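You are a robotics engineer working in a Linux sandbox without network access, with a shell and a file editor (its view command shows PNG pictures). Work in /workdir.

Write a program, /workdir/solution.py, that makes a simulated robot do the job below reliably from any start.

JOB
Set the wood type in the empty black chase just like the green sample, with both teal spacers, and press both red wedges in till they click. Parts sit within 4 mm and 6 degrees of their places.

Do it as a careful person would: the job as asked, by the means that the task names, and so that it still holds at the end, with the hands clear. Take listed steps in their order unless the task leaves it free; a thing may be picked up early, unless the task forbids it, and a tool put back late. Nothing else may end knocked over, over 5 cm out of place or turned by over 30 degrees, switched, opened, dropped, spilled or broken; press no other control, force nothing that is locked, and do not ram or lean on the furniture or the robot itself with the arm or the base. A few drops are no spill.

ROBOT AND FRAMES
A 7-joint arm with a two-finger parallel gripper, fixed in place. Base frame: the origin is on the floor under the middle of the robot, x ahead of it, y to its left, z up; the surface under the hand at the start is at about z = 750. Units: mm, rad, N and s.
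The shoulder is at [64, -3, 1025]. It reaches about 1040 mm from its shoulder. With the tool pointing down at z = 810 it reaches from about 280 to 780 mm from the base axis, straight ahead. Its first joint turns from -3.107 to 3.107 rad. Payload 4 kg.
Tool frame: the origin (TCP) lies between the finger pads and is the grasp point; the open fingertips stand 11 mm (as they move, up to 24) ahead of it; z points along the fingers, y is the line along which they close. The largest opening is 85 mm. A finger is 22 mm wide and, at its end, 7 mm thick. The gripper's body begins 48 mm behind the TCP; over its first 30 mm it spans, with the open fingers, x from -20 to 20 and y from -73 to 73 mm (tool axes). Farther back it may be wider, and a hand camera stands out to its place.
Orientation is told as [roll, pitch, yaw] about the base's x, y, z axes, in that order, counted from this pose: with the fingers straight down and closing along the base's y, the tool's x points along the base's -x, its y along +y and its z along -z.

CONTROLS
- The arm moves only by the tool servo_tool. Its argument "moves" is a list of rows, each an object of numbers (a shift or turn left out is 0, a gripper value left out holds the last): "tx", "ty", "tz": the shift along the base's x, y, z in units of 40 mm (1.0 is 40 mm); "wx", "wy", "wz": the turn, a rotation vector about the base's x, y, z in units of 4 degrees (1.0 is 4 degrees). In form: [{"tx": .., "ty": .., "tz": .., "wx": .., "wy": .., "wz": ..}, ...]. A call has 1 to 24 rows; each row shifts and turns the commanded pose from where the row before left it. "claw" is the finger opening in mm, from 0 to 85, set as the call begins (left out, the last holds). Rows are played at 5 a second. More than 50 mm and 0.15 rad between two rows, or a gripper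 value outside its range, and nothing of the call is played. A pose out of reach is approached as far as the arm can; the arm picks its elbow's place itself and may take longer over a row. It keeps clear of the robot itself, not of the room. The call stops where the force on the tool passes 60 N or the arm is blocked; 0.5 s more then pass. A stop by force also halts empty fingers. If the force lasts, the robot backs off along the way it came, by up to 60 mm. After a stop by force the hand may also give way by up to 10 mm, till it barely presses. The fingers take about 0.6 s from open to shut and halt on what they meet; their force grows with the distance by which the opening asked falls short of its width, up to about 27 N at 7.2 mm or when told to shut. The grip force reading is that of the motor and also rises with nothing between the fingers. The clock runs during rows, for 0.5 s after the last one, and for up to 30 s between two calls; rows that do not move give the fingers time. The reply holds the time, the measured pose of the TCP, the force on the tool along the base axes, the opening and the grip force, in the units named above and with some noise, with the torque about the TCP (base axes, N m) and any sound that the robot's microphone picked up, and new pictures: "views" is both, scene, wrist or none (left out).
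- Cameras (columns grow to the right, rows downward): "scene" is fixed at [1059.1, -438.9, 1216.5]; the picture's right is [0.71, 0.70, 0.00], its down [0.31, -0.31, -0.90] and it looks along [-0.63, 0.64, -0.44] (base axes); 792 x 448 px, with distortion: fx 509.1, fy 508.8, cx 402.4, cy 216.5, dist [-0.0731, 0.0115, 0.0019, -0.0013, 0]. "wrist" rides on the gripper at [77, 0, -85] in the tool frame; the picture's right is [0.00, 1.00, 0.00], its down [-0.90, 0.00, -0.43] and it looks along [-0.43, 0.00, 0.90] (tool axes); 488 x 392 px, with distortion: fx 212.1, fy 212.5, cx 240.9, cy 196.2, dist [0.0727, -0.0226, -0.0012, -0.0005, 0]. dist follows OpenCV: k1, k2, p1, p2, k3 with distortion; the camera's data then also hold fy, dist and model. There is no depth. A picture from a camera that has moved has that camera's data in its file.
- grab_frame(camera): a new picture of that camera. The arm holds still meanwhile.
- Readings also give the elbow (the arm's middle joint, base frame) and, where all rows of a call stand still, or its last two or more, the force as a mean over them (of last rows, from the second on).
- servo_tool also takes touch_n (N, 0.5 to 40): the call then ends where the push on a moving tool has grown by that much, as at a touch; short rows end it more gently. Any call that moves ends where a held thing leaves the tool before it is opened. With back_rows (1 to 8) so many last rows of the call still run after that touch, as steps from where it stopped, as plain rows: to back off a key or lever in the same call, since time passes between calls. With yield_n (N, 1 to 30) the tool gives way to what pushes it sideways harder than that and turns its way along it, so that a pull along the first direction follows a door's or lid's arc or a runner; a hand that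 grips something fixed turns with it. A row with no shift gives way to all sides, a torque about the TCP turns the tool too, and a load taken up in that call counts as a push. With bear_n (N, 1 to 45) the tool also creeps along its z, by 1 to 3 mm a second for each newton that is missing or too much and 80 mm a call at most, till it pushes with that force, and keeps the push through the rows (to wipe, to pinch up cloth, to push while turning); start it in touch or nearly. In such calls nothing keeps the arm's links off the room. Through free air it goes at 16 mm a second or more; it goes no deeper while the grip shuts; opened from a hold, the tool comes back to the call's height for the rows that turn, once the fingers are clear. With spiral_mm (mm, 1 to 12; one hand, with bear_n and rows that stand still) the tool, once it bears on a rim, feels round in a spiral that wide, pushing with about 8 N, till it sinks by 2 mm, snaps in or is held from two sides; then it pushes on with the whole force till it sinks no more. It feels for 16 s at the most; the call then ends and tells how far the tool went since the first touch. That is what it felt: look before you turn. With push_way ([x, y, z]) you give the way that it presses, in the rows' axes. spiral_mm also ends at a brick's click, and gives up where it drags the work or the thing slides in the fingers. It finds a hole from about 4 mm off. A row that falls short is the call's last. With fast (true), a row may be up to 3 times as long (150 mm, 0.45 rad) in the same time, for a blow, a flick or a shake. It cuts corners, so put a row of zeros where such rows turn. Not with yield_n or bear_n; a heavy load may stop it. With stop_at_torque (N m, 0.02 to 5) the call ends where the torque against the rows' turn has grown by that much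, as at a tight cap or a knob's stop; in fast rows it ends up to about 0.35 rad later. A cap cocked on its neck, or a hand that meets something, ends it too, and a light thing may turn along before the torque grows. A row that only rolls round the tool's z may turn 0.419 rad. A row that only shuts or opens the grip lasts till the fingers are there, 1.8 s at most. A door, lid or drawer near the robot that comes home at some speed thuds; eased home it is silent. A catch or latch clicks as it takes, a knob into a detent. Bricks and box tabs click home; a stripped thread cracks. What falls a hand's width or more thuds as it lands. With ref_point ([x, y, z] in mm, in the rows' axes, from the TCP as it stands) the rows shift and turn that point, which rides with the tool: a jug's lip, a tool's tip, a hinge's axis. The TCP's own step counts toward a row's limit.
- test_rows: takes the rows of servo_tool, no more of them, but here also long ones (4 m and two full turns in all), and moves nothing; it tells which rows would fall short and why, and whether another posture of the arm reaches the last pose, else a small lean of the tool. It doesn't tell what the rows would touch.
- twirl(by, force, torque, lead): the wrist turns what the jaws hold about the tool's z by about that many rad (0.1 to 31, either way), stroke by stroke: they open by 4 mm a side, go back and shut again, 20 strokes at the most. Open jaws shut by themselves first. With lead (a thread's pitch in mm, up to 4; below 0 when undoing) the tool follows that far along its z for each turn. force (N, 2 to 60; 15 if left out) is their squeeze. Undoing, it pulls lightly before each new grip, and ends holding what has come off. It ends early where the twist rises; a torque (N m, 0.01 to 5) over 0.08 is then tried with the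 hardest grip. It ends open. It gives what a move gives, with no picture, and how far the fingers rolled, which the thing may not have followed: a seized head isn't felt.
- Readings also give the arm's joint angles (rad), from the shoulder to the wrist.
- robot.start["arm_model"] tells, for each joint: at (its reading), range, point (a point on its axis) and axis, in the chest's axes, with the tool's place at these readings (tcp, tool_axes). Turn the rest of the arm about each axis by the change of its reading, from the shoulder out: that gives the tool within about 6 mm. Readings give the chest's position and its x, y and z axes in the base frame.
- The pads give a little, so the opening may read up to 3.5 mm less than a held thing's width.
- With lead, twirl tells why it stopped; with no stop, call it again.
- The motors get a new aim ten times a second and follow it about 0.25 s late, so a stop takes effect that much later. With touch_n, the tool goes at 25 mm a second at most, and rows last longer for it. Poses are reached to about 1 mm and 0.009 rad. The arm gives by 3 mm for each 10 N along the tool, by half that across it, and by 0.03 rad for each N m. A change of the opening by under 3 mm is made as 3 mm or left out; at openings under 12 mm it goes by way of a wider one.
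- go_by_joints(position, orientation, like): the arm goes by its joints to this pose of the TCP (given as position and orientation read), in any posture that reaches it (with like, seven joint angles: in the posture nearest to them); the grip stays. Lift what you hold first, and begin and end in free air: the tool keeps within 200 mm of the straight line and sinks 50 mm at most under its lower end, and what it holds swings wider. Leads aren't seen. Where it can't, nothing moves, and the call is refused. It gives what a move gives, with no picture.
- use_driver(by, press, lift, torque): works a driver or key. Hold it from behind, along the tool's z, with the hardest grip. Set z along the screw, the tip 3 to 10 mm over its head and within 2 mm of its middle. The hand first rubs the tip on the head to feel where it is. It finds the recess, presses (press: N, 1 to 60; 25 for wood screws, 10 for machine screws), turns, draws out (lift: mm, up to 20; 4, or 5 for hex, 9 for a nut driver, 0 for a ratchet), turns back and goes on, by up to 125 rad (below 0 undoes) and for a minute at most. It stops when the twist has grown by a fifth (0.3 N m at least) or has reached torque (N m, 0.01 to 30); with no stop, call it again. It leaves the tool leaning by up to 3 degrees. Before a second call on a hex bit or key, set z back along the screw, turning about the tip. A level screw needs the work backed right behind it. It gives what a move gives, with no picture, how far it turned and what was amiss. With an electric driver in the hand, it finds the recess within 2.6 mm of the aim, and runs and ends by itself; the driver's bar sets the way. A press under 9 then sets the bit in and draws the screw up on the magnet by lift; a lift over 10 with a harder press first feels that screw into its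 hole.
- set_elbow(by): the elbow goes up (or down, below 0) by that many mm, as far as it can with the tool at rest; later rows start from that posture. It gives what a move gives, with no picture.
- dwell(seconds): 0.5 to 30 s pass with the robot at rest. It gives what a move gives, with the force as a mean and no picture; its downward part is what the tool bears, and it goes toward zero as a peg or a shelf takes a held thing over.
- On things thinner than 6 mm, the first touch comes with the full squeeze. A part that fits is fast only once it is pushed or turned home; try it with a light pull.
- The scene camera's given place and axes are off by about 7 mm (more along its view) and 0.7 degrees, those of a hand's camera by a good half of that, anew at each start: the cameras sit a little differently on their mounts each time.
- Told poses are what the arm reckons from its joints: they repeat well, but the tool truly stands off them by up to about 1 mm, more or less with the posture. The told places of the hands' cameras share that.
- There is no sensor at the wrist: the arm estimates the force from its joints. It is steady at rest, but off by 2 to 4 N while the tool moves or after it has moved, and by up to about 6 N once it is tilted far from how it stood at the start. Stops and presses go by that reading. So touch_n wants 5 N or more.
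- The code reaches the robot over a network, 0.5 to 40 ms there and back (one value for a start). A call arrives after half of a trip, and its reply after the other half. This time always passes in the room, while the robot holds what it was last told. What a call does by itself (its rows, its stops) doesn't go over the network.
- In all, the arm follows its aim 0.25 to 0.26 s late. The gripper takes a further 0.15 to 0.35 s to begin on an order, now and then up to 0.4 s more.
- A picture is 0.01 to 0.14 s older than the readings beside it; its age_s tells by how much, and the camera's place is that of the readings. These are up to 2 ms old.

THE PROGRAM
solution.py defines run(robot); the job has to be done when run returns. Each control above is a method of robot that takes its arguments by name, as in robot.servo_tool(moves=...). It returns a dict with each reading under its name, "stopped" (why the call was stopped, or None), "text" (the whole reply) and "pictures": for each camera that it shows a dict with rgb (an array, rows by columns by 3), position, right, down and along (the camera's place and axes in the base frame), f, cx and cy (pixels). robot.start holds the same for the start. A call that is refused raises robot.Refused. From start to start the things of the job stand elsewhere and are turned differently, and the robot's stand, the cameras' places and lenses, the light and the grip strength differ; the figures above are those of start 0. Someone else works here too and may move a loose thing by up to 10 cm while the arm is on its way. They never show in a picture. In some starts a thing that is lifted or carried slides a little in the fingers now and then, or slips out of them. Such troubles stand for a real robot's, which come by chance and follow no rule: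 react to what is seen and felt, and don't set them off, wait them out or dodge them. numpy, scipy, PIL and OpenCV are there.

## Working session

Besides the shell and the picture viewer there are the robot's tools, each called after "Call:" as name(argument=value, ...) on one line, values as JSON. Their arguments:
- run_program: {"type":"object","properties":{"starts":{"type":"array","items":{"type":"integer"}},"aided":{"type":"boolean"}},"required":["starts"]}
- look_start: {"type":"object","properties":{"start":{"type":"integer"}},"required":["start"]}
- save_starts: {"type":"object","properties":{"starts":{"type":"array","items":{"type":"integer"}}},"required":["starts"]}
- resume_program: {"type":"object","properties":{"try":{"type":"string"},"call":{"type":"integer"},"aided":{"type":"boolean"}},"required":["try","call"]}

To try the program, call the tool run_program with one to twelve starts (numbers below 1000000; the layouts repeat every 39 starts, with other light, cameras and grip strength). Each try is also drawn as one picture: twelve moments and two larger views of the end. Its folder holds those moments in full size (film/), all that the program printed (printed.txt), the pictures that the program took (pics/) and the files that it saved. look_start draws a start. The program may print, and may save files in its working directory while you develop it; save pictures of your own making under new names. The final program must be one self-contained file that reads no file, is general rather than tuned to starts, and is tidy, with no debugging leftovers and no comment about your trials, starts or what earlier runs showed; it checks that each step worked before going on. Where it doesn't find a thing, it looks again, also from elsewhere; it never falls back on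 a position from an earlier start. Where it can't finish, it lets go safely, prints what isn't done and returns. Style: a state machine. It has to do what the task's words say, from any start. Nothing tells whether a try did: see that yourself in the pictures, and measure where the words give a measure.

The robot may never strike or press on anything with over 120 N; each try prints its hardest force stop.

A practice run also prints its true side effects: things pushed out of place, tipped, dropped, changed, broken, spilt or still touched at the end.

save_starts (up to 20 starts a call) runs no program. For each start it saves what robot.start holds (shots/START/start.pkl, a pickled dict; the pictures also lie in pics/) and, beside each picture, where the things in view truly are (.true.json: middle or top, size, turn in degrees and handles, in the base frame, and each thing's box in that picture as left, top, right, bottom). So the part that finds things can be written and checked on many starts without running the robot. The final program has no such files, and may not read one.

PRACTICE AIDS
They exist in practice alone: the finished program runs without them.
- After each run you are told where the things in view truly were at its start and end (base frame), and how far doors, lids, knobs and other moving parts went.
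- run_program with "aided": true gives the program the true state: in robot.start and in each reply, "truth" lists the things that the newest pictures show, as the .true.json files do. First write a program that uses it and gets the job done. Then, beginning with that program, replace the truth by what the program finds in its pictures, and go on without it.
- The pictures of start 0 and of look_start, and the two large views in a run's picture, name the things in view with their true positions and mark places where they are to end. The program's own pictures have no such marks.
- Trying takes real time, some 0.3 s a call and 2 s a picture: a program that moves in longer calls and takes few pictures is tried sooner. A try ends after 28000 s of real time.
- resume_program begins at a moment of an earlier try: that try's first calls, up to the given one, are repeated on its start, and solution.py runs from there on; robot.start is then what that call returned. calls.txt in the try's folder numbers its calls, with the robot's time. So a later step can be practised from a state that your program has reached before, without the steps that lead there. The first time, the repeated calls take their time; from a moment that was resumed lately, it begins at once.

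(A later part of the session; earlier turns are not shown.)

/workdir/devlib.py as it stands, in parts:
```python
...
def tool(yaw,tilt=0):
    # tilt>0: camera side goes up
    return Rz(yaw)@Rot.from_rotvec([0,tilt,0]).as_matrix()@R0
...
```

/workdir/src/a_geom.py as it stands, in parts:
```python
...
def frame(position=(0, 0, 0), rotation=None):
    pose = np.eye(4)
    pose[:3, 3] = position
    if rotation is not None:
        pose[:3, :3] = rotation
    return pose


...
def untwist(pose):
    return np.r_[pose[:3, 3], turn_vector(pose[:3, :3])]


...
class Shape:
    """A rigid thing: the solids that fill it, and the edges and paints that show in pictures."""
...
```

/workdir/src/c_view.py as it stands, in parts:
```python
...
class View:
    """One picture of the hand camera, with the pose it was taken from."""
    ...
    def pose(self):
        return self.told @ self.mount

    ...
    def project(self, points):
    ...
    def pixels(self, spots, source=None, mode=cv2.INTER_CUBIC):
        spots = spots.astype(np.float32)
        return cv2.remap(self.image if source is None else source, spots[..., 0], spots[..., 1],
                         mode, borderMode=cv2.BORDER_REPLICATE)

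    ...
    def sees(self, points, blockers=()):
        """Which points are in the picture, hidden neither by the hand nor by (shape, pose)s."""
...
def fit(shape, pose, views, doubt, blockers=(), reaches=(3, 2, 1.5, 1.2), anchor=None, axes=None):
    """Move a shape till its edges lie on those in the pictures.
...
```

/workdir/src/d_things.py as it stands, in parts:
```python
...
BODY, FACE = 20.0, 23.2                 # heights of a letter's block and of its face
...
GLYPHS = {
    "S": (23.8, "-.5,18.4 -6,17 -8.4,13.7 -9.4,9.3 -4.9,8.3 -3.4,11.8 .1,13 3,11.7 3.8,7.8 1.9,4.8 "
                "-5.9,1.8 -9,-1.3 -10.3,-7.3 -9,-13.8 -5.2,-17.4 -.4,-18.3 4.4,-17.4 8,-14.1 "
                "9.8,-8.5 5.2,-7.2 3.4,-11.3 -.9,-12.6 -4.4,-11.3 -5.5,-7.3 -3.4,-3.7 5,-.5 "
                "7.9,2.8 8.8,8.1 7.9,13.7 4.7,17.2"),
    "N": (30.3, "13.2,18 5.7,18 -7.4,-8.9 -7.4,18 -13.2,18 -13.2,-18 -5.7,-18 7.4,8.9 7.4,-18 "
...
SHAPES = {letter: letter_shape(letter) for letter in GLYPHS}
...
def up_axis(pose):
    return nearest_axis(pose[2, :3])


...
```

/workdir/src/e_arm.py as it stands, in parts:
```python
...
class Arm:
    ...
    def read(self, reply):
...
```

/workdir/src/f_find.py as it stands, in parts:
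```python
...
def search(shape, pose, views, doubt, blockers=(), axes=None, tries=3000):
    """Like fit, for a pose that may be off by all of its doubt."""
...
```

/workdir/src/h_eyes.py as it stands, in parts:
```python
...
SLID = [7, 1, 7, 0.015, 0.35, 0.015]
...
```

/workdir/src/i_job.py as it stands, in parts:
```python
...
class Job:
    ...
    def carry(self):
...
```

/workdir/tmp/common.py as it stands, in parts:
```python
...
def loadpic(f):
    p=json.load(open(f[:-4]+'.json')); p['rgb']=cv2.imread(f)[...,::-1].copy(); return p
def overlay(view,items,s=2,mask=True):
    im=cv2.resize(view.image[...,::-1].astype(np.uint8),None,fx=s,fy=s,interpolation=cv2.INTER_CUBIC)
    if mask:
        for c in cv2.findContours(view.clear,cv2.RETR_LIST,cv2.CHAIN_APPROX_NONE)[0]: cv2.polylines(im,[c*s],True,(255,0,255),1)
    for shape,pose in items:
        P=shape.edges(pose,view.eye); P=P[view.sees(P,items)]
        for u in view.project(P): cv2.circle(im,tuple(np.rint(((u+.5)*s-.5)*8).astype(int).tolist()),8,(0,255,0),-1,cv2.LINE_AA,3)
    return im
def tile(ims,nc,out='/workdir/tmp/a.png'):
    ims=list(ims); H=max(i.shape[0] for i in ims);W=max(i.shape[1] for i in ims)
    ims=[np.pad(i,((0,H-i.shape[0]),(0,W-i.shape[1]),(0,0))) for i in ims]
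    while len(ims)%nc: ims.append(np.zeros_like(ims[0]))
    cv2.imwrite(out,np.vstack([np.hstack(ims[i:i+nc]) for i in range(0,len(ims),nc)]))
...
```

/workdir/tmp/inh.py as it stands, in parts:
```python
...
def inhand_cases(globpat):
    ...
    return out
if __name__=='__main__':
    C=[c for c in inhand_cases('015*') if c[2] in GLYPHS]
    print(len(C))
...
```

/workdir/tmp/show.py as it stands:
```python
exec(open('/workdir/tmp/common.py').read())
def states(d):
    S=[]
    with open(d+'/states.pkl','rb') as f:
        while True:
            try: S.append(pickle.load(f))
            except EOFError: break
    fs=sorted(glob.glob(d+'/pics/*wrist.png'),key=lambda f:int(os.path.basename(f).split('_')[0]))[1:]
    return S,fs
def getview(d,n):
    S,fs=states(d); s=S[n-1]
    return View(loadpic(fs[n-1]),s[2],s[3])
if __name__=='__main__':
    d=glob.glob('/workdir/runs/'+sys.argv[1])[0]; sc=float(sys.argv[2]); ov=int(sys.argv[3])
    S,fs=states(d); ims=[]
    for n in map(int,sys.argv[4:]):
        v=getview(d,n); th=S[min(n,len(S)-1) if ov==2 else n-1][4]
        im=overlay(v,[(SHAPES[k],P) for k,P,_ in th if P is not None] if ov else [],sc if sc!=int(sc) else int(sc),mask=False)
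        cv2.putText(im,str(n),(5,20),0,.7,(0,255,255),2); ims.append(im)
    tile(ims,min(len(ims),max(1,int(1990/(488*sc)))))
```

```bash
cd /workdir && cat > tmp/inh2.py <<'E'
exec(open('/workdir/tmp/inh.py').read().split("if __name__=='__main__':\n    C=")[0])
C=[c for c in inhand_cases('015*') if c[2] in GLYPHS]
ink=2.2;face=23.0
def edges(self,pose,eye):
    outward = np.cross(self.ways, [0, 0, 1])
    facing = ((carry(inv(pose), eye) - self.points) * outward).sum(1) > 0
    return carry(pose, self.points - np.outer(self.inked & facing, [0, 0, ink])+np.outer(self.inked,[0,0,face-FACE]))
Shape.edges=edges
ims=[]
for d,n,k,v,P in C[3::20]:
    ax=frame(carry(P,SHAPES[k].middle),v.tool[:3,:3])
    f=fit(SHAPES[k],P,[v],np.array(SLID),axes=ax,reaches=(4,3,2,1.5,1.2))
    print(d,n,k,round(f.support,2),(untwist(inv(ax)@f.pose@inv(P)@ax)*[1,1,1,57.3,57.3,57.3]).round(1))
    sc=6
    im=overlay(v,[(SHAPES[k],f.pose)],sc,mask=False)
    c=v.project(carry(f.pose,SHAPES[k].middle)).astype(int)
    ims.append(im[(c[1]-40)*sc:(c[1]+50)*sc,(c[0]-54)*sc:(c[0]+54)*sc])
tile(ims,3)
E
python tmp/inh2.py
```

```text
015_start78 32 E 0.78 [-0.2  0.1 -0.9 -0.   0.2  0.1]
015_start80 32 D 0.84 [-0.7  0.5  0.6 -0.1  0.3 -0.2]
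015_start81 54 R 0.87 [-0.8  1.1 -0.6 -0.2 -0.6 -0.3]
015_start83 90 D 0.86 [-0.2 -0.1 -1.6  0.4 -0.  -0.7]
015_start85 39 D 0.7 [-0.6  0.9 -1.7  0.2 -0.9  1.4]
015_start87 48 A 0.88 [ 0.2  1.  -1.1  0.6  0.  -0.3]
```

View /workdir/tmp/a.png

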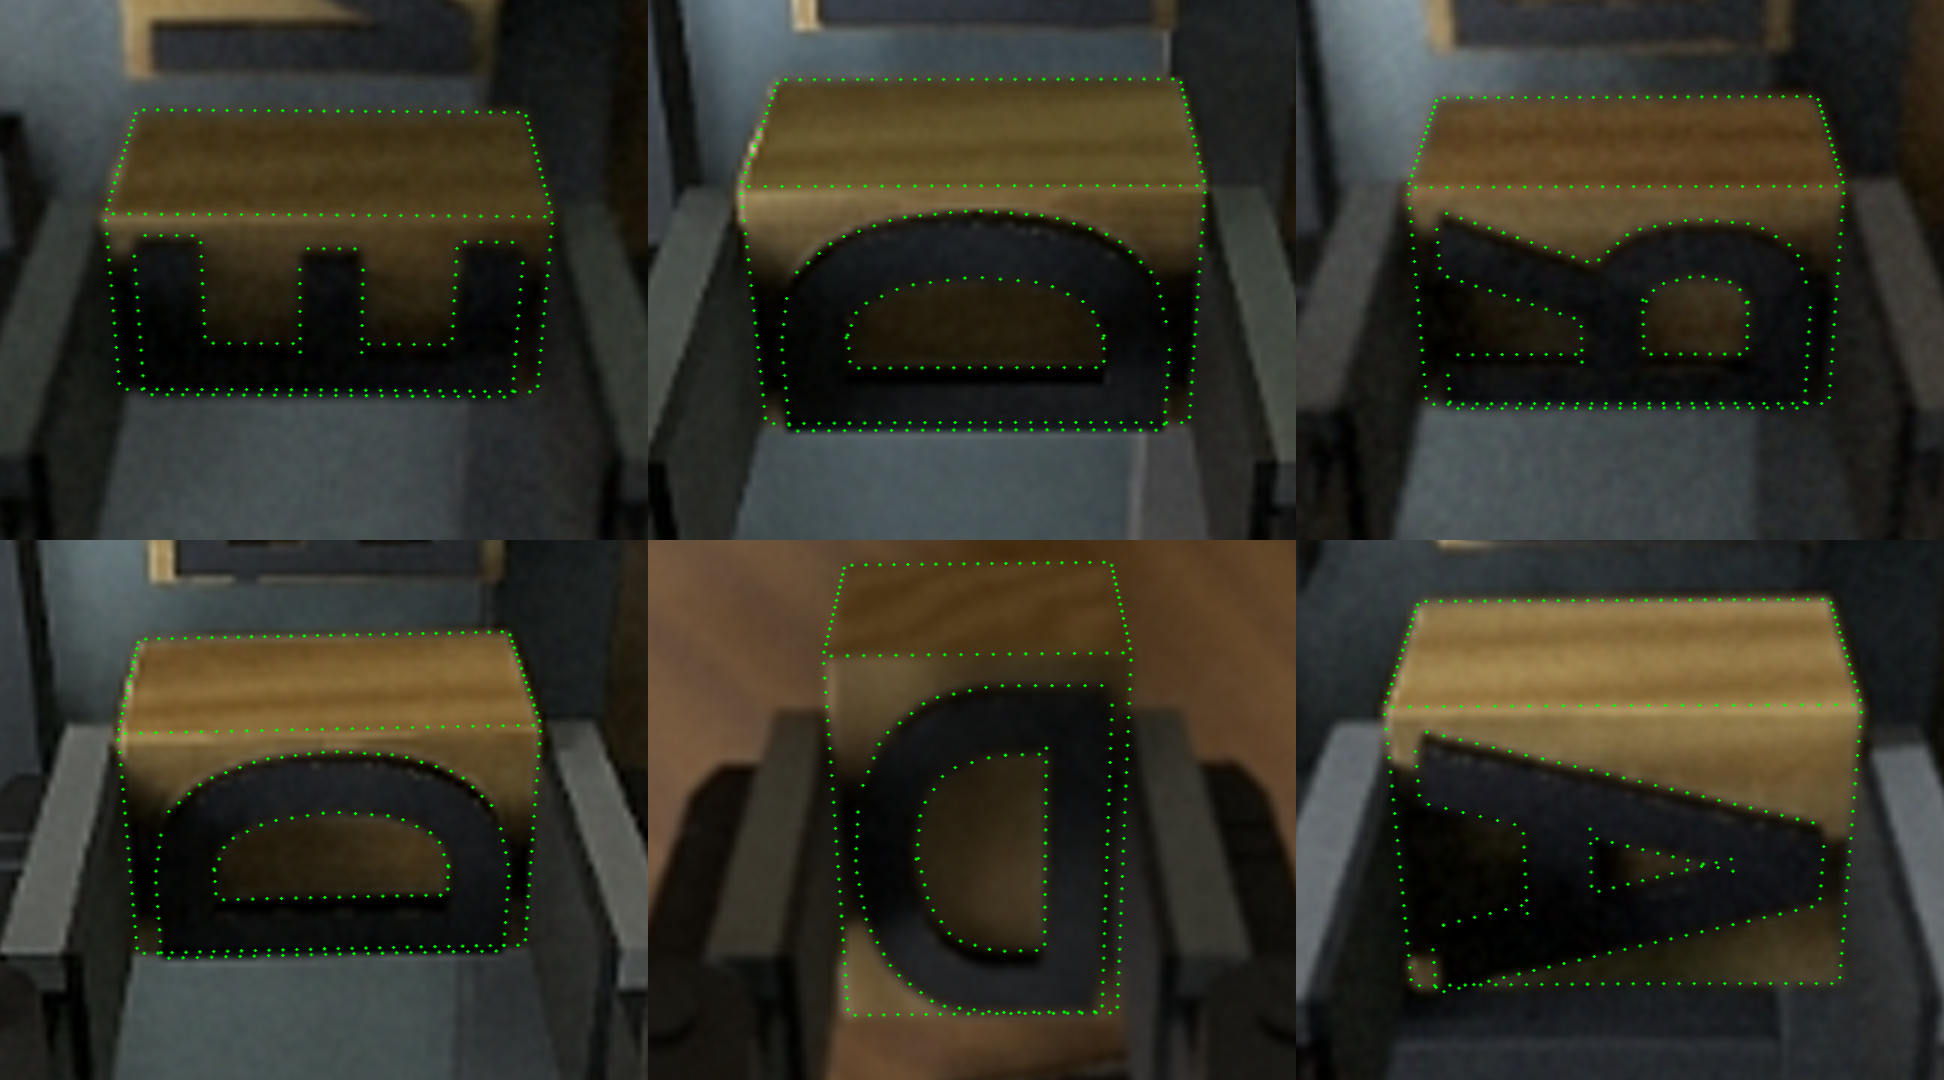

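```bash
cd /workdir && for s in 78 79 80 81 82 83 84 85 86 87 88 89; do echo "#### $s"; awk '/^==/{st=$2" "$3} /^REPLY/{ if ($0 !~ /touch|snap/) print st": "$0} /^TROUBLE/{print "    "st": "$0}' runs/015_start$s/debug.txt | uniq -c | head -14 | cut -c1-170; done
```

```text
#### 78
      1     insert E: TROUBLE the E lies badly in the jaws
      1 press wedge: REPLY stopped in row 7: the force on the tool changed by as much as was asked; the commanded pose now lies on the row's line, as far along as the too
      1 press wedge: REPLY stopped in row 7: the force on the tool changed by as much as was asked; the commanded pose now lies on the row's line, as far along as the too
#### 79
      1     grip S: TROUBLE the jaws did not get the S
      1     insert N: TROUBLE the N lies badly in the jaws
      2     insert E: TROUBLE the E lies badly in the jaws
      1     insert D: TROUBLE the D lies badly in the jaws
      1     insert R: TROUBLE the R lies badly in the jaws
      1 set_down wedge: REPLY stopped in row 7: the force on the tool changed by as much as was asked; the commanded pose now lies on the row's line, as far along as the 
      1 carry wedge: REPLY stopped in row 4: the held thing left the tool; the commanded pose is now the measured one None t 832.00 [735.2 84.1 815.7] 0.00
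      1     carry wedge: TROUBLE the arm did not get there (stopped in row 4: the held thing left the tool; the commanded pose is now the measured one)
      1 press wedge: REPLY stopped in row 7: the force on the tool changed by as much as was asked; the commanded pose now lies on the row's line, as far along as the too
      1 press wedge: REPLY stopped in row 7: the force on the tool changed by as much as was asked; the commanded pose now lies on the row's line, as far along as the too
#### 80
     10     insert R: TROUBLE the R lies badly in the jaws
#### 81
      3     insert D: TROUBLE the D lies badly in the jaws
      1 insert D: REPLY stopped in row 3: the held thing left the tool; the commanded pose is now the measured one None t 332.50 [614.4 327.9 826.5] 30.70
      1     insert D: TROUBLE the arm did not get there (stopped in row 3: the held thing left the tool; the commanded pose is now the measured one)
      1     insert R: TROUBLE the R lies badly in the jaws
      1 insert wedge: REPLY stopped in row 4: the force on the tool changed by as much as was asked; the commanded pose now lies on the row's line, as far along as the to
      1 press wedge: REPLY stopped in row 7: the force on the tool changed by as much as was asked; the commanded pose now lies on the row's line, as far along as the too
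      1 press wedge: REPLY stopped in row 7: the force on the tool changed by as much as was asked; the commanded pose now lies on the row's line, as far along as the too
#### 82
      3     insert E: TROUBLE the E lies badly in the jaws
      1 set_down E: REPLY stopped in row 7: the force on the tool changed by as much as was asked; the commanded pose now lies on the row's line, as far along as the tool
      1     insert E: TROUBLE the E lies badly in the jaws
      1 set_down E: REPLY stopped in row 7: the force on the tool changed by as much as was asked; the commanded pose now lies on the row's line, as far along as the tool
      1     insert E: TROUBLE the E lies badly in the jaws
      1     insert D: TROUBLE the D lies badly in the jaws
      1     insert stick: TROUBLE the stick lies badly in the jaws
      1 carry stick: REPLY stopped in row 8: the held thing left the tool; the commanded pose is now the measured one None t 620.00 [503.9 322.3 843.7] 0.00
      1     carry stick: TROUBLE the arm did not get there (stopped in row 8: the held thing left the tool; the commanded pose is now the measured one)
#### 83
      1 carry D: REPLY stopped in row 4: the held thing left the tool; the commanded pose is now the measured one None t 427.00 [428.2 337.1 820.2] 0.00
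      1     carry D: TROUBLE the arm did not get there (stopped in row 4: the held thing left the tool; the commanded pose is now the measured one)
      1     insert R: TROUBLE the R lies badly in the jaws
      1 carry stick: REPLY stopped in row 23: the held thing left the tool; the commanded pose is now the measured one None t 661.00 [580.5 215.5 850.2] 0.00
      1     carry stick: TROUBLE the arm did not get there (stopped in row 23: the held thing left the tool; the commanded pose is now the measured one)
      7     grip stick: TROUBLE the jaws did not get the stick
#### 84
      1     insert E: TROUBLE the E lies badly in the jaws
      1 carry E: REPLY stopped in row 4: the held thing left the tool; the commanded pose is now the measured one None t 222.20 [419.2 345.2 820.1] 0.00
      1     carry E: TROUBLE the arm did not get there (stopped in row 4: the held thing left the tool; the commanded pose is now the measured one)
      1 carry E: REPLY stopped in row 9: the held thing left the tool; the commanded pose is now the measured one None t 240.40 [451.5 334.1 820.2] 25.90
      1     carry E: TROUBLE the arm did not get there (stopped in row 9: the held thing left the tool; the commanded pose is now the measured one)
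      1     insert E: TROUBLE the E lies badly in the jaws
      1 carry E: REPLY stopped in row 15: the held thing left the tool; the commanded pose is now the measured one None t 275.10 [405.2 348.6 820.3] 9.60
      1     carry E: TROUBLE the arm did not get there (stopped in row 15: the held thing left the tool; the commanded pose is now the measured one)
      5     insert E: TROUBLE the E lies badly in the jaws
      1 carry E: REPLY stopped in row 13: the held thing left the tool; the commanded pose is now the measured one None t 475.70 [411.7 345.0 819.7] 30.40
      1     carry E: TROUBLE the arm did not get there (stopped in row 13: the held thing left the tool; the commanded pose is now the measured one)
      1     insert E: TROUBLE the E lies badly in the jaws
#### 85
      1     insert E: TROUBLE the E lies badly in the jaws
      1 set_down wedge: REPLY stopped in row 7: the force on the tool changed by as much as was asked; the commanded pose now lies on the row's line, as far along as the 
      1     insert wedge: TROUBLE the wedge lies badly in the jaws
      1 insert wedge: REPLY stopped in row 6: the force on the tool changed by as much as was asked; the commanded pose now lies on the row's line, as far along as the to
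      1     insert wedge: TROUBLE the wedge met something on its way in
      1 press wedge: REPLY stopped in row 7: the force on the tool changed by as much as was asked; the commanded pose now lies on the row's line, as far along as the too
#### 86
      1     insert R: TROUBLE the R lies badly in the jaws
      9     approach stick: TROUBLE there is no way to take the stick
#### 87
      1     insert E: TROUBLE the E lies badly in the jaws
      1     insert R: TROUBLE the R lies badly in the jaws
      1 set_down R: REPLY stopped in row 7: the force on the tool changed by as much as was asked; the commanded pose now lies on the row's line, as far along as the tool
      1 insert stick: REPLY stopped in row 5: the force on the tool changed by as much as was asked; the commanded pose now lies on the row's line, as far along as the to
      1     insert stick: TROUBLE the stick met something on its way in
      1 set_down wedge: REPLY stopped in row 3: the force on the tool changed by as much as was asked; the commanded pose now lies on the row's line, as far along as the 
      1     set_down wedge: TROUBLE something is under the wedge
      1 set_down wedge: REPLY stopped in row 4: the force on the tool changed by as much as was asked; the commanded pose now lies on the row's line, as far along as the 
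      1     set_down wedge: TROUBLE something is under the wedge
      1 set_down wedge: REPLY stopped in row 3: the force on the tool changed by as much as was asked; the commanded pose now lies on the row's line, as far along as the 
      1     set_down wedge: TROUBLE something is under the wedge
      1 set_down wedge: REPLY stopped in row 3: the force on the tool changed by as much as was asked; the commanded pose now lies on the row's line, as far along as the 
      1     set_down wedge: TROUBLE something is under the wedge
      1 set_down wedge: REPLY stopped in row 3: the force on the tool changed by as much as was asked; the commanded pose now lies on the row's line, as far along as the 
#### 88
      1     insert block: TROUBLE the block lies badly in the jaws
      1 set_down wedge: REPLY stopped in row 7: the force on the tool changed by as much as was asked; the commanded pose now lies on the row's line, as far along as the 
      1 press wedge: REPLY stopped in row 8: the force on the tool changed by as much as was asked; the commanded pose now lies on the row's line, as far along as the too
#### 89
      1 carry E: REPLY stopped in row 11: the held thing left the tool; the commanded pose is now the measured one None t 316.10 [493.8 435.5 819.8] 30.80
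      1     carry E: TROUBLE the arm did not get there (stopped in row 11: the held thing left the tool; the commanded pose is now the measured one)
      1 insert wedge: REPLY stopped in row 4: the force on the tool changed by as much as was asked; the commanded pose now lies on the row's line, as far along as the to
      1     insert wedge: TROUBLE the wedge met something on its way in
      1 press wedge: REPLY stopped in row 7: the force on the tool changed by as much as was asked; the commanded pose now lies on the row's line, as far along as the too
```

```bash
cd /workdir && grep -v "^leg" runs/015_start79/debug.txt | sed -n '/== choose/,$p' | head -34 | cut -c1-150; echo; grep -h "^spot" runs/015*/debug.txt | awk '$NF!="None" && $NF>8' | head -20; ls runs/015_start86; grep -v "^leg" runs/015_start86/debug.txt | sed -n '/== insert stick/,$p' | head -30 | cut -c1-150
```

```text
== choose None
== locate S
snap 18 cpu 20.89
measure S 1 FREE sup 0.89 0.97 189 worst 0.97 col 1.00 d [0.3 0.5 -2.2 1.0 -1.1 0.5]
spot A 0.76 [447.2 366.4 759.7] 1.20
spot E 0.75 [474.5 291.8 758.0] 2.06
spot N 0.66 [401.1 312.0 759.3] 1.64
measure S 1 FREE sup 0.89 0.98 189 worst 0.97 col 1.00 d [0.1 0.0 -0.1 0.1 -0.2 -0.0]
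measure S 1 flat sup 0.59 0.63 189 worst 0.58 col 1.00 d [0.7 0.2 2.2 1.0 -1.1 -1.0]
ends S [(0.979, 189), (0.593, 189)]
== approach S
plan 0.00 True 58.00 [0.0 0.0 34.0 0.0 0.0 0.0] [624.5 281.0 755.0 -0.0 -0.0 -0.8]
snap 19 cpu 22.24
measure S 2 flat sup 0.74 0.73 430 worst 0.80 col 1.00 d [-0.1 -0.5 2.4 -1.1 1.3 -0.1]
== grip S
grip 0.00 [0.0 0.1 0.2 0.1 0.2 0.1] [-0.4 1.4 2.4]
TROUBLE the jaws did not get the S
== recover S
== choose S
== locate S
snap 20 cpu 22.58
measure S 1 flat sup 0.26 0.22 189 worst 0.26 col 0.00 d [-4.1 1.9 -0.1 -0.0 0.0 7.7]
== seek S
snap 21 cpu 22.77
measure S 2 flat sup 0.14 0.20 459 worst 0.12 col 0.06 d [-1.5 -0.0 -0.1 -0.0 0.0 13.9]
snap 22 cpu 24.61
spot S 0.79 [377.9 495.0 758.7] None
== locate S
snap 23 cpu 25.14
measure S 1 flat sup 0.94 0.97 189 worst 0.95 col 1.00 d [0.7 0.3 -0.1 0.0 -0.0 -0.3]
measure S 1 flat sup 0.94 0.97 189 worst 0.96 col 1.00 d [-0.0 -0.0 0.0 -0.0 0.0 -0.0]
measure S 1 flat sup 0.63 0.69 189 worst 0.62 col 0.99 d [0.1 -0.1 0.0 0.0 -0.0 -0.0]
ends S [(0.937, 189), (0.63, 189)]
== approach S

spot stick 0.46 [501.8 327.6 760.1] 8.47
spot stick 0.49 [502.8 340.2 762.0] 12.83
calls.txt
debug.txt
film
film.png
pics
printed.txt
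solution.py
states.pkl
== insert stick
drop 9.80
== verify stick
snap 57 cpu 36.40
chase 0.84 277 [-0.2 -0.1 -0.2 0.0 -0.0 0.0]
measure stick 1 flat sup 0.97 0.96 188 worst 0.95 col 0.55 d [-0.3 -0.5 -0.2 -0.0 -0.1 -0.1]
== locate stick
snap 58 cpu 36.71
measure stick 1 flat sup 0.94 0.95 154 worst 0.95 col 0.62 d [-0.3 -0.3 0.1 -0.0 -0.1 0.0]
== approach stick
TROUBLE there is no way to take the stick
== recover stick
== choose stick
== locate stick
snap 59 cpu 57.35
measure stick 1 flat sup 0.92 0.99 155 worst 0.94 col 0.75 d [-0.1 0.3 -0.0 -0.0 0.0 0.1]
== approach stick
TROUBLE there is no way to take the stick
== recover stick
== choose stick
== locate stick
snap 60 cpu 78.50
measure stick 1 flat sup 0.95 0.97 155 worst 0.96 col 0.62 d [0.1 -0.3 0.0 0.0 -0.0 -0.1]
== approach stick
TROUBLE there is no way to take the stick
== recover stick
== choose stick
== locate stick
snap 61 cpu 97.99
measure stick 1 flat sup 0.94 0.97 155 worst 0.94 col 0.72 d [-0.1 0.0 -0.0 0.0 0.0 0.1]
```

```bash
cd /workdir && python tmp/show.py 015_start79 1.3 1 18 19 20 && cp tmp/a.png tmp/b.png && python tmp/show.py 015_start86 2 1 57 58 && python -c "
import cv2,numpy as np
a=cv2.imread('/workdir/tmp/a.png');b=cv2.imread('/workdir/tmp/b.png')
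W=max(a.shape[1],b.shape[1]); cv2.imwrite('/workdir/tmp/a.png',np.vstack([np.pad(x,((0,0),(0,W-x.shape[1]),(0,0))) for x in (b,a)]))"
```

```text
(no output)
```

View /workdir/tmp/a.png

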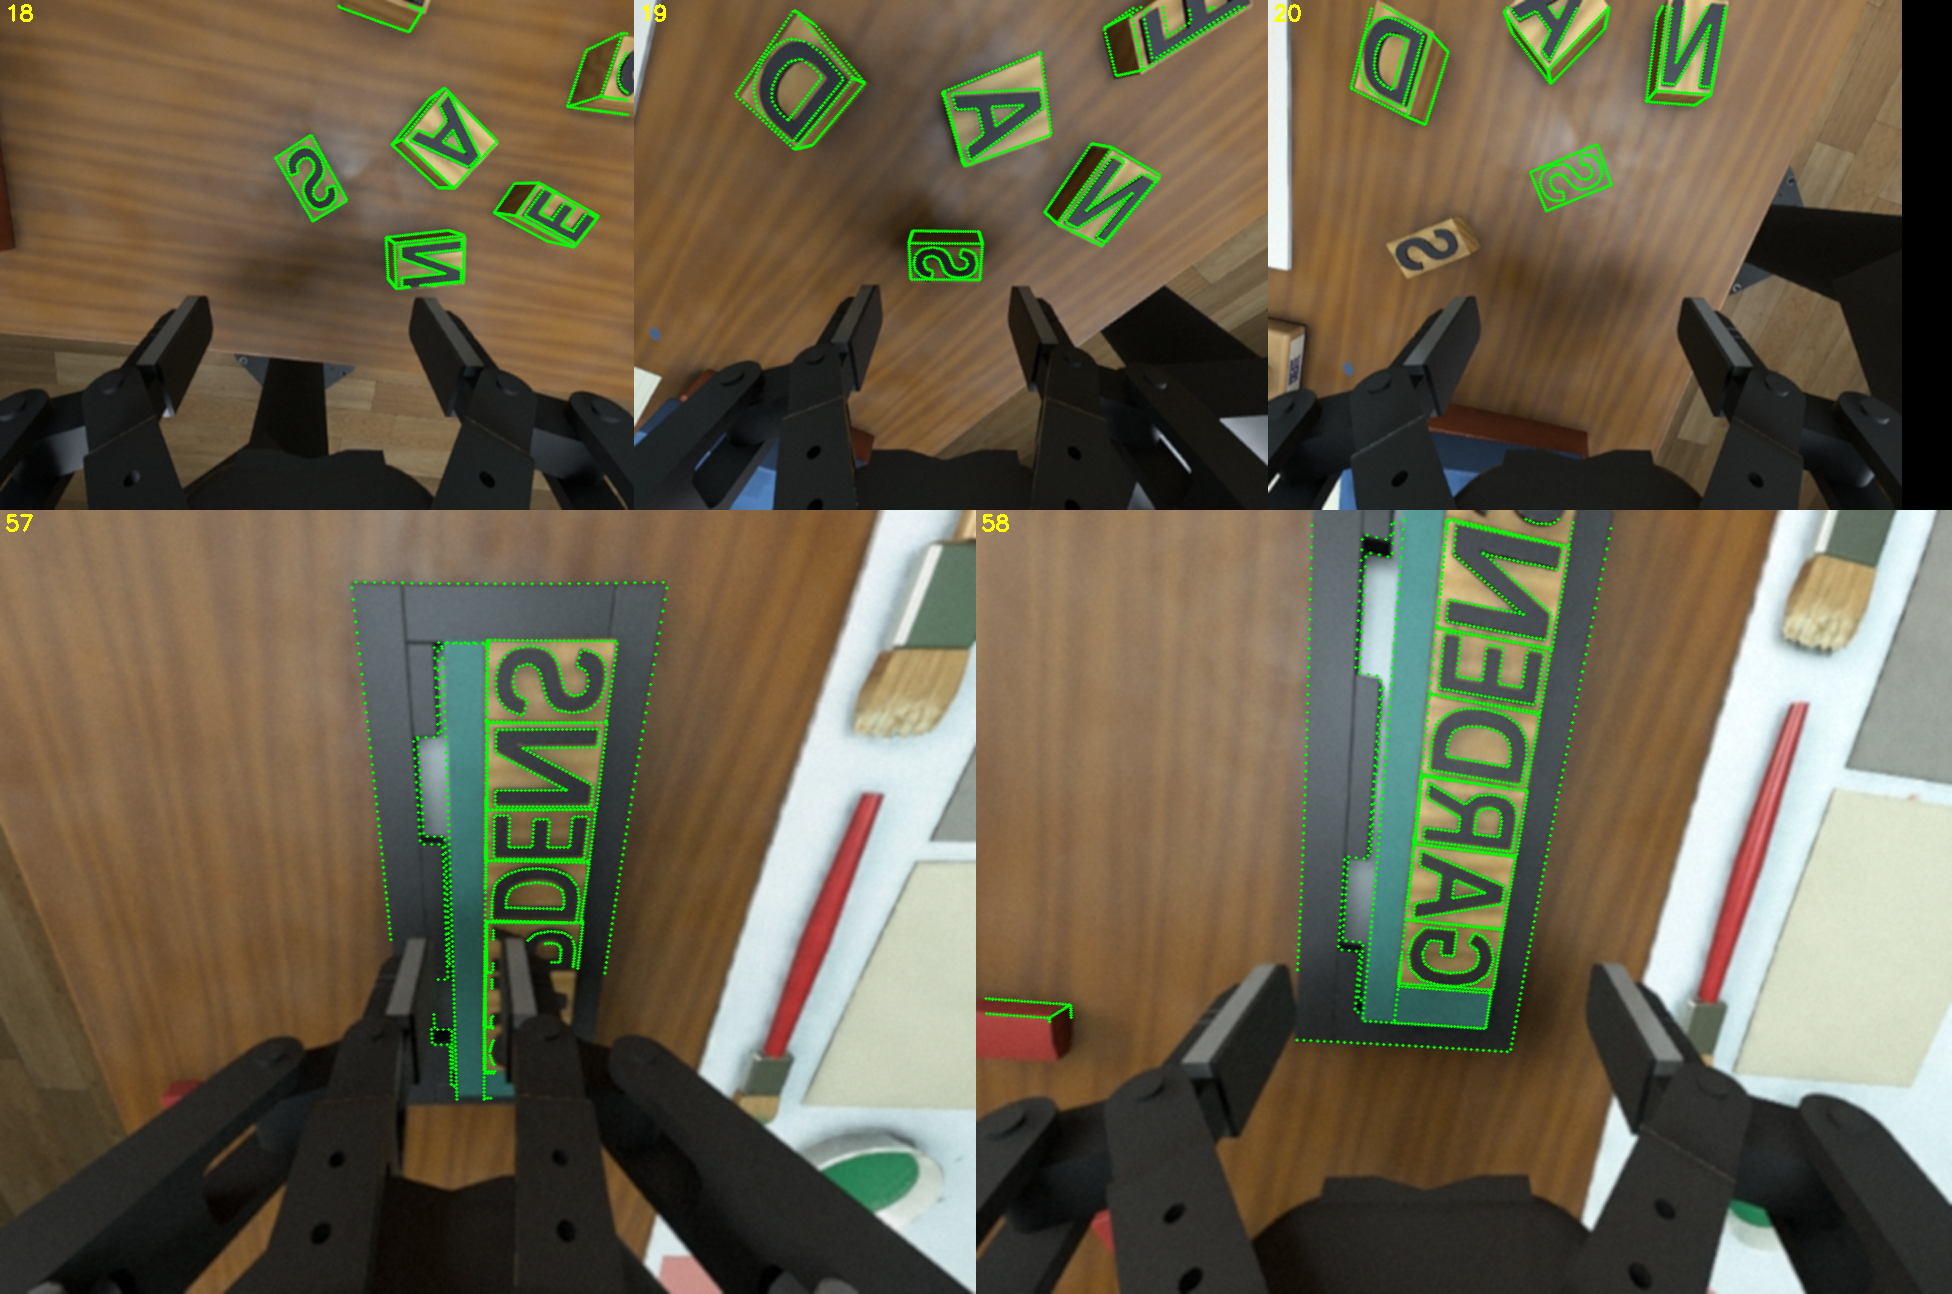

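```bash
cd /workdir && cat > tmp/hues.py <<'E'
exec(open('/workdir/tmp/show.py').read().split("if __name__")[0])
import collections
for d in sorted(glob.glob('/workdir/runs/01[35]*')):
    if not os.path.exists(d+'/states.pkl'): continue
    S,fs=states(d); H=collections.defaultdict(list)
    for n in range(1,len(S)+1):
        th=S[max(n-1,17)][4]
        if n>17 and n%2: continue
        v=View(loadpic(fs[n-1]),S[n-1][2],S[-1][3])
        bodies=[(SHAPES[k],P) for k,P,_ in th if P is not None]
        for k,P,seat in th:
            if P is None or k not in('stick','block','wedge','sample','chase'): continue
            if n>17 and not seat and k not in ('sample',): continue
            for name,pts in SHAPES[k].swatches:
                if k=='sample' and name!='green': continue
                p=carry(P,pts); p=p[p[:,2]>p[:,2].max()-0.9-0.03*SHAPES[k].size.max()]
                p=p[v.sees(p,[(SHAPES[k],P)]+(bodies if k=='chase' else []))]
                if len(p)<15 or norm(v.eye-p.mean(0))>400: continue
                c=v.pixels(v.project(p)[None],mode=cv2.INTER_LINEAR)
                hsv=cv2.cvtColor(c.clip(0,255)/255,cv2.COLOR_RGB2HSV)[0]
                if name=='red': hsv[:,0]=(hsv[:,0]+180)%360-180
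                H[name].append(np.median(hsv,0))
    print(os.path.basename(d),*['| %s h %d..%d s %.2f..%.2f'%(k,*np.percentile(np.array(x)[:,0],[3,97]),*np.percentile(np.array(x)[:,1],[3,97])) if k not in('iron','steel') else '| %s s<%.2f'%(k,np.percentile(np.array(x)[:,1],97)) for k,x in sorted(H.items())])
E
python tmp/hues.py
```

```text
013_start41 | green h 155..160 s 0.27..0.41 | iron s<0.13 | red h 0..9 s 0.47..0.76 | steel s<0.13 | teal h 171..180 s 0.37..0.50
013_start59 | green h 158..162 s 0.35..0.46 | iron s<0.17 | red h 0..3 s 0.45..0.63 | steel s<0.17 | teal h 176..182 s 0.37..0.51
015_start78 | green h 152..158 s 0.38..0.45 | iron s<0.17 | red h 1..4 s 0.35..0.65 | steel s<0.19 | teal h 172..178 s 0.36..0.51
015_start79 | green h 159..162 s 0.39..0.46 | iron s<0.19 | red h -1..1 s 0.43..0.61 | steel s<0.19 | teal h 166..183 s 0.41..0.53
015_start80 | green h 149..154 s 0.39..0.45 | iron s<0.22 | red h 0..4 s 0.41..0.70 | steel s<0.23 | teal h 143..174 s 0.41..0.50
015_start81 | green h 153..160 s 0.36..0.45 | iron s<0.16 | red h 0..3 s 0.44..0.61 | steel s<0.15 | teal h 171..182 s 0.38..0.50
015_start82 | green h 152..155 s 0.33..0.44 | iron s<0.11 | red h 3..3 s 0.53..0.62 | steel s<0.10 | teal h 172..177 s 0.36..0.49
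015_start83 | green h 152..156 s 0.37..0.45 | iron s<0.17 | red h 1..4 s 0.49..0.66 | steel s<0.18 | teal h 167..179 s 0.40..0.50
015_start84 | green h 158..160 s 0.40..0.44 | iron s<0.16 | red h 1..3 s 0.49..0.63 | steel s<0.15 | teal h 177..181 s 0.36..0.51
015_start85 | green h 150..151 s 0.37..0.41 | iron s<0.08 | red h 3..4 s 0.57..0.66 | steel s<0.09 | teal h 5..177 s 0.35..0.65
015_start86 | green h 148..154 s 0.36..0.44 | iron s<0.12 | red h 3..4 s 0.48..0.63 | steel s<0.13 | teal h 168..175 s 0.36..0.49
015_start87 | green h 157..161 s 0.41..0.48 | iron s<0.19 | red h 0..2 s 0.49..0.65 | steel s<0.21 | teal h 179..183 s 0.38..0.55
015_start88 | green h 156..160 s 0.40..0.45 | iron s<0.16 | red h 0..3 s 0.43..0.61 | steel s<0.15 | teal h 173..182 s 0.29..0.52
015_start89 | green h 162..162 s 0.34..0.34 | iron s<0.17 | red h 0..2 s 0.50..0.62 | steel s<0.15 | teal h 175..184 s 0.39..0.53
```

```bash
cd /workdir && grep -v "^leg" runs/015_start87/debug.txt | sed -n '/== locate wedge/,$p' | head -30 | cut -c1-150;  grep -h "in_hand wedge\|in_hand stick\|in_hand block" runs/015*/debug.txt | grep SLID | cut -c1-140 | head -40
```

```text
== locate wedge
snap 66 cpu 41.05
measure wedge 1 flat sup 0.94 0.98 110 worst 0.95 col 1.00 d [-1.0 0.0 -1.0 -0.0 -0.6 0.0]
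snap 67 cpu 41.30
snap 68 cpu 41.33
measure wedge 3 FREE sup 0.68 0.83 394 worst 0.88 col 1.00 d [0.4 1.1 0.1 -1.6 -0.4 -0.3]
measure wedge 3 FREE sup 0.68 0.82 394 worst 0.88 col 1.00 d [-0.0 -0.0 0.0 -0.1 0.0 0.0]
measure wedge 3 flat sup 0.66 0.72 396 worst 0.73 col 1.00 d [-0.3 1.6 -0.1 1.6 -0.1 -0.3]
ends wedge [(0.822, 394), (0.664, 396)]
== approach wedge
plan -2.36 False 55.74 [0.0 20.5 11.4 -1.2 -1.2 -1.2] [341.3 385.2 755.8 1.6 0.2 0.2]
snap 69 cpu 43.72
measure wedge 4 FREE sup 0.69 0.78 548 worst 0.85 col 1.00 d [-0.0 0.3 -0.0 1.0 0.1 -0.1]
== grip wedge
grip 40.00 [0.2 -0.0 -0.3 0.1 -0.2 -0.1] [-0.3 0.0 2.3]
== carry wedge
== inspect wedge
snap 70 cpu 44.29
in_hand wedge SLID 0.64 0.83 151 [1.1 1.3 0.1 0.2 0.0 -0.2] [0.1 1.9 2.2 0.2 -31.0 -0.3]
== set_down wedge
REPLY stopped in row 3: the force on the tool changed by as much as was asked; the commanded pose now lies on the row's line, as far along as the tool
set_down [0.0 8.5 -0.9 -0.0 -0.2 -0.1] None [-0.1 0.5 3.4]
TROUBLE something is under the wedge
== recover wedge
== carry wedge
== inspect wedge
snap 71 cpu 44.76
in_hand wedge held 0.92 0.92 131 [0.3 -0.5 -0.1 0.1 0.0 0.0] [0.6 -0.4 -0.6 0.3 -0.0 0.1]
== set_down wedge
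REPLY stopped in row 4: the force on the tool changed by as much as was asked; the commanded pose now lies on the row's line, as far along as the tool
in_hand block SLID 0.62 0.73 134 [-0.2 -0.2 -0.1 -0.0 -0.0 0.0] [-3.0 -0.9 2.9 0.2 1.5 -0.3]
in_hand wedge SLID 0.85 0.97 108 [-1.4 0.9 -0.2 -0.5 0.3 0.6] [0.4 1.0 2.3 -0.4 14.3 0.6]
in_hand wedge SLID 0.58 0.96 110 [1.9 0.1 0.1 -0.0 0.3 0.1] [-0.2 1.0 2.2 0.0 13.9 0.1]
in_hand wedge SLID 0.87 0.96 159 [0.0 -0.6 0.4 0.3 0.8 -0.5] [-0.7 -0.7 1.7 0.6 1.8 -0.6]
in_hand wedge SLID 0.82 0.95 159 [-1.6 -0.2 0.1 0.0 0.4 0.0] [-1.9 -0.2 0.3 -0.1 2.1 0.3]
in_hand wedge SLID 0.83 0.94 110 [-0.2 0.1 0.1 0.1 1.1 -0.2] [-0.8 -0.3 6.8 0.1 16.5 -0.2]
in_hand wedge SLID 0.71 0.97 159 [-0.3 -0.4 -0.1 -0.1 0.0 0.2] [-1.5 -0.6 2.3 -0.0 5.5 0.2]
in_hand wedge SLID 0.47 0.90 159 [1.1 0.8 0.0 0.0 0.0 0.0] [1.2 0.9 2.6 0.0 0.5 0.0]
in_hand block SLID 0.63 0.88 134 [1.3 -0.2 0.1 -0.1 -0.1 0.1] [-1.3 0.7 5.3 0.2 -1.8 0.6]
in_hand wedge SLID 0.70 0.84 159 [1.1 -0.5 0.2 0.1 -0.1 -0.1] [0.3 2.0 1.3 -0.2 -0.2 -0.4]
in_hand block SLID 0.70 0.96 118 [1.4 0.0 0.1 0.2 0.8 -0.2] [0.3 0.2 2.1 0.4 2.6 -0.5]
in_hand stick SLID 0.21 0.74 132 [-0.0 -0.2 -0.0 -0.0 0.0 -0.2] [-1.4 2.0 -4.7 0.4 -3.4 -0.1]
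in_hand stick SLID 0.66 0.96 141 [0.8 -1.0 -0.0 -0.0 0.1 -0.7] [1.9 -1.5 6.5 -0.1 2.9 -0.5]
in_hand block SLID 0.79 0.89 134 [0.9 0.5 0.1 -0.2 -0.5 0.3] [-0.0 0.9 1.5 -0.1 -0.6 0.4]
in_hand stick SLID 0.80 0.90 144 [0.0 -0.4 -0.0 -0.0 0.4 0.3] [0.1 -0.3 2.6 -0.0 2.7 0.2]
in_hand wedge SLID 0.79 0.93 151 [-1.1 0.6 0.0 0.3 -0.1 -0.3] [-2.5 0.8 1.9 0.3 -2.4 -0.2]
in_hand wedge SLID 0.78 0.94 159 [0.5 0.4 -0.1 0.1 0.5 -0.1] [-0.8 0.8 1.7 0.5 2.3 -0.1]
in_hand wedge SLID 0.53 0.82 159 [-1.0 0.2 -0.2 -0.1 0.8 0.2] [2.8 -0.8 -6.2 0.1 -0.7 -0.1]
in_hand wedge SLID 0.55 0.96 159 [0.3 -0.1 0.1 -0.0 -0.6 -0.3] [-3.9 1.0 6.7 -0.1 0.6 -0.4]
in_hand wedge SLID 0.65 0.78 159 [-0.6 0.9 0.1 0.0 -0.1 -0.1] [1.0 0.4 -1.3 0.3 4.6 -0.0]
in_hand wedge SLID 0.57 0.95 159 [1.2 -0.7 0.2 -0.0 -0.1 0.1] [-1.0 -0.2 2.4 -0.1 -3.9 0.1]
in_hand wedge SLID 0.81 0.91 159 [-1.4 0.9 -0.0 -0.1 0.4 0.0] [-2.2 1.0 1.2 0.3 1.4 0.4]
in_hand block SLID 0.62 0.78 134 [-0.3 0.5 0.1 -0.1 -0.2 0.3] [-2.9 1.1 3.8 0.5 -0.0 -0.5]
in_hand block SLID 0.78 0.90 116 [0.0 0.7 -0.0 0.1 -0.0 -0.0] [-0.3 0.9 0.5 0.6 -0.1 -0.0]
in_hand stick SLID 0.84 0.95 150 [-0.0 1.4 0.4 0.1 -0.6 -0.2] [-1.0 1.3 3.5 0.1 0.3 -0.1]
in_hand wedge SLID 0.64 0.83 151 [1.1 1.3 0.1 0.2 0.0 -0.2] [0.1 1.9 2.2 0.2 -31.0 -0.3]
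in_hand block SLID 0.75 0.95 134 [-1.1 1.1 0.2 -0.1 -0.5 0.2] [-2.5 1.5 2.0 -0.1 1.7 -0.1]
in_hand wedge SLID 0.87 0.96 159 [-0.2 0.8 -0.1 0.3 -0.1 -0.5] [0.5 0.7 -1.4 0.4 -2.0 -0.8]
in_hand wedge SLID 0.85 0.97 159 [0.6 0.4 -0.3 -0.0 1.1 0.0] [-1.1 -0.1 1.4 0.0 -0.9 0.1]
in_hand block SLID 0.72 0.95 134 [0.2 -0.2 0.0 0.0 -0.2 -0.0] [-1.4 -0.2 3.3 -0.3 1.1 0.1]
in_hand wedge SLID 0.77 0.87 159 [-0.4 -0.4 0.4 -0.0 -0.8 0.1] [-1.4 -0.4 2.0 -0.5 -1.1 0.4]
in_hand wedge SLID 0.85 0.97 159 [2.7 0.7 0.5 0.3 0.3 -0.2] [1.9 0.7 1.7 0.6 1.1 -0.3]
in_hand wedge SLID 0.80 0.97 151 [1.2 0.4 0.4 0.0 0.4 -0.0] [-0.2 0.0 2.4 -0.3 0.2 0.2]
```

```bash
cd /workdir && cat > tmp/inh3.py <<'E'
exec(open('/workdir/tmp/inh.py').read().split("if __name__=='__main__':\n    C=")[0])
C=[c for c in inhand_cases('015*') if c[2] in sys.argv[1].split(',')]
ims=[]
for d,n,k,v,P in C:
    ax=frame(carry(P,SHAPES[k].middle),v.tool[:3,:3])
    doubt = np.array(SLID) * [1, 1, 1, 1, min(1, 70 / SHAPES[k].size[0]), 1]
    f=search(SHAPES[k],P,[v],doubt,axes=ax,tries=6000)
    e=(untwist(inv(ax)@f.pose@inv(P)@ax)*[1,1,1,57.3,57.3,57.3]).round(1)
    print(d[-2:],n,k,round(f.support,2),e, 'ups',up_axis(P))
    if (abs(e[2])>3.5 or abs(e[4])>10) and len(ims)<8:
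        sc=5
        im=overlay(v,[(SHAPES[k],f.pose)],sc,mask=False)
        c=v.project(carry(f.pose,SHAPES[k].middle)).astype(int)
        im=im[(c[1]-48)*sc:(c[1]+52)*sc,(c[0]-49)*sc:(c[0]+49)*sc].copy(); cv2.putText(im,d[-2:]+' %d'%n,(5,20),0,.7,(0,255,255),2)
        ims.append(im)
tile(ims,4)
E
python tmp/inh3.py wedge,block
```

```text
78 52 block 0.75 [ 1.6 -0.9 -1.8  0.1  3.8 -0.1] ups [ 0. -0.  1.]
78 62 wedge 0.83 [ -2.6   0.6   1.   -1.2 -12.7   1.6] ups [0. 1. 0.]
78 67 wedge 0.96 [ 1.3 -0.5  1.4  0.8 14.9 -1.2] ups [0. 0. 1.]
78 72 wedge 0.93 [-0.6 -0.1  0.6  0.1  1.4  1. ] ups [ 0. -0.  1.]
78 78 wedge 0.96 [ 0.9 -0.5  1.6  1.2 15.2 -1.8] ups [0. 0. 1.]
78 83 wedge 0.95 [-1.3 -0.   0.9  0.3  1.8  0.7] ups [0. 0. 1.]
79 73 block 0.93 [-1.4  0.6  0.3 -0.9 -0.3  1.7] ups [-0.  0.  1.]
79 83 wedge 0.94 [-1.9  0.6 -0.4 -0.5  1.5  0.8] ups [0. 1. 0.]
79 88 wedge 0.91 [-1.2 -0.3  1.5  1.5  2.3 -2.1] ups [0. 0. 1.]
79 93 wedge 0.89 [-0.1  0.3 -0.  -1.   0.5  1.1] ups [-0. -0.  1.]
79 106 wedge 0.94 [-1.4  0.2  1.6  0.1  6.6 -0.1] ups [-0.  0.  1.]
79 111 wedge 0.86 [ 0.3  0.1  1.7 -0.6  0.6  1.2] ups [0. 0. 1.]
81 70 block 0.9 [-2.3  0.7  4.4 -0.6 -2.   1.9] ups [-0. -0.  1.]
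81 80 wedge 0.93 [-1.2 -0.8  6.8  0.8 18.4 -1.3] ups [0. 0. 1.]
81 85 wedge 0.88 [ 0.3  0.9  0.3 -0.7 -0.   0.6] ups [-0. -0.  1.]
81 91 wedge 0.91 [ 0.6  1.   0.4  0.2  1.2 -0.2] ups [-0.  1.  0.]
81 96 wedge 0.92 [-1.4  0.4  1.3  1.6  2.9 -2.1] ups [0. 0. 1.]
81 101 wedge 0.92 [-0.5  0.8  0.  -0.1  0.6  0.5] ups [0. 0. 1.]
82 72 block 0.94 [-0.   1.2  1.3 -0.3  2.6  1.1] ups [ 0. -0.  1.]
83 110 block 0.91 [-0.1  0.1  0.5 -0.6  2.2  1.6] ups [ 0. -0.  1.]
85 58 block 0.91 [-0.6  1.   0.4 -0.8  1.7  1.5] ups [-0.  0.  1.]
85 68 wedge 0.93 [-1.6  0.6  0.8  0.4 -1.8 -0. ] ups [-0. -1.  0.]
85 76 wedge 0.93 [-1.2  1.4  0.9 -1.5  2.   2.3] ups [ 0. -0.  1.]
85 81 wedge 0.96 [0.3 0.6 0.8 0.1 1.9 0.9] ups [0. 0. 1.]
85 87 wedge 0.78 [ 0.8  0.9 -0.4 -0.3 -1.4  1.1] ups [0. 1. 0.]
85 92 wedge 0.91 [ 0.8  0.4 -0.7  1.1  1.9 -1.9] ups [0. 0. 1.]
85 97 wedge 0.79 [ 2.  -0.  -4.5 -0.3  0.9  1. ] ups [-0.  0.  1.]
85 103 wedge 0.79 [ 2.2  0.1 -2.2 -0.3  4.5  0.9] ups [-0. -0.  1.]
85 109 wedge 0.89 [-1.3  0.7  0.5 -0.3  1.3  1.5] ups [0. 0. 1.]
86 52 block 0.78 [-1.7  0.5  2.9  0.8 -0.7 -1. ] ups [ 0. -0.  1.]
87 56 block 0.83 [ 0.   1.5 -0.6  0.4  0.   0. ] ups [ 0. -0.  1.]
87 70 wedge 0.87 [-0.6  1.5  2.7  0.3  1.2 -0.3] ups [-0.  1.  0.]
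88 51 block 0.93 [-2.5  0.5  1.2 -0.8  3.1  1.4] ups [-0. -0.  1.]
88 55 block 0.96 [ 0.   0.4 -1.1 -0.3 -0.6  1.3] ups [-0. -0.  1.]
88 65 wedge 0.94 [ 2.   0.3 -0.4  0.1  1.2  0.2] ups [0. 0. 1.]
88 70 wedge 0.92 [-2.   0.4  0.9 -0.6  2.5  1.3] ups [0. 0. 1.]
88 76 wedge 0.93 [ 0.4  0.4 -0.6  0.1  0.9  0.1] ups [-0.  1.  0.]
88 81 wedge 0.95 [ 0.  -0.1 -1.4  0.2 -0.9 -0.4] ups [-0. -0.  1.]
88 86 wedge 0.94 [-2.   0.2  0.4 -0.5 -1.   1.4] ups [-0. -0.  1.]
89 90 block 0.95 [-1.9  0.3  2.4 -1.1  1.1  1.7] ups [0. 0. 1.]
89 100 wedge 0.96 [-0.9 -0.5  1.2  1.5  1.9 -2. ] ups [0. 0. 1.]
89 105 wedge 0.8 [-0.9  0.   2.4 -0.9  5.8  1.6] ups [-0. -0.  1.]
89 111 wedge 0.89 [-1.6 -0.2 -0.1 -0.6 -0.7  0.9] ups [ 0. -0.  1.]
89 117 wedge 0.97 [-0.7  0.2  1.6 -0.4  0.8  0. ] ups [-0.  1.  0.]
89 122 wedge 0.94 [ 0.  -0.5  0.4  1.1  1.9 -2. ] ups [0. 0. 1.]
89 127 wedge 0.93 [-0.5 -0.1 -0.2 -0.3  0.3  0.8] ups [ 0. -0.  1.]
```

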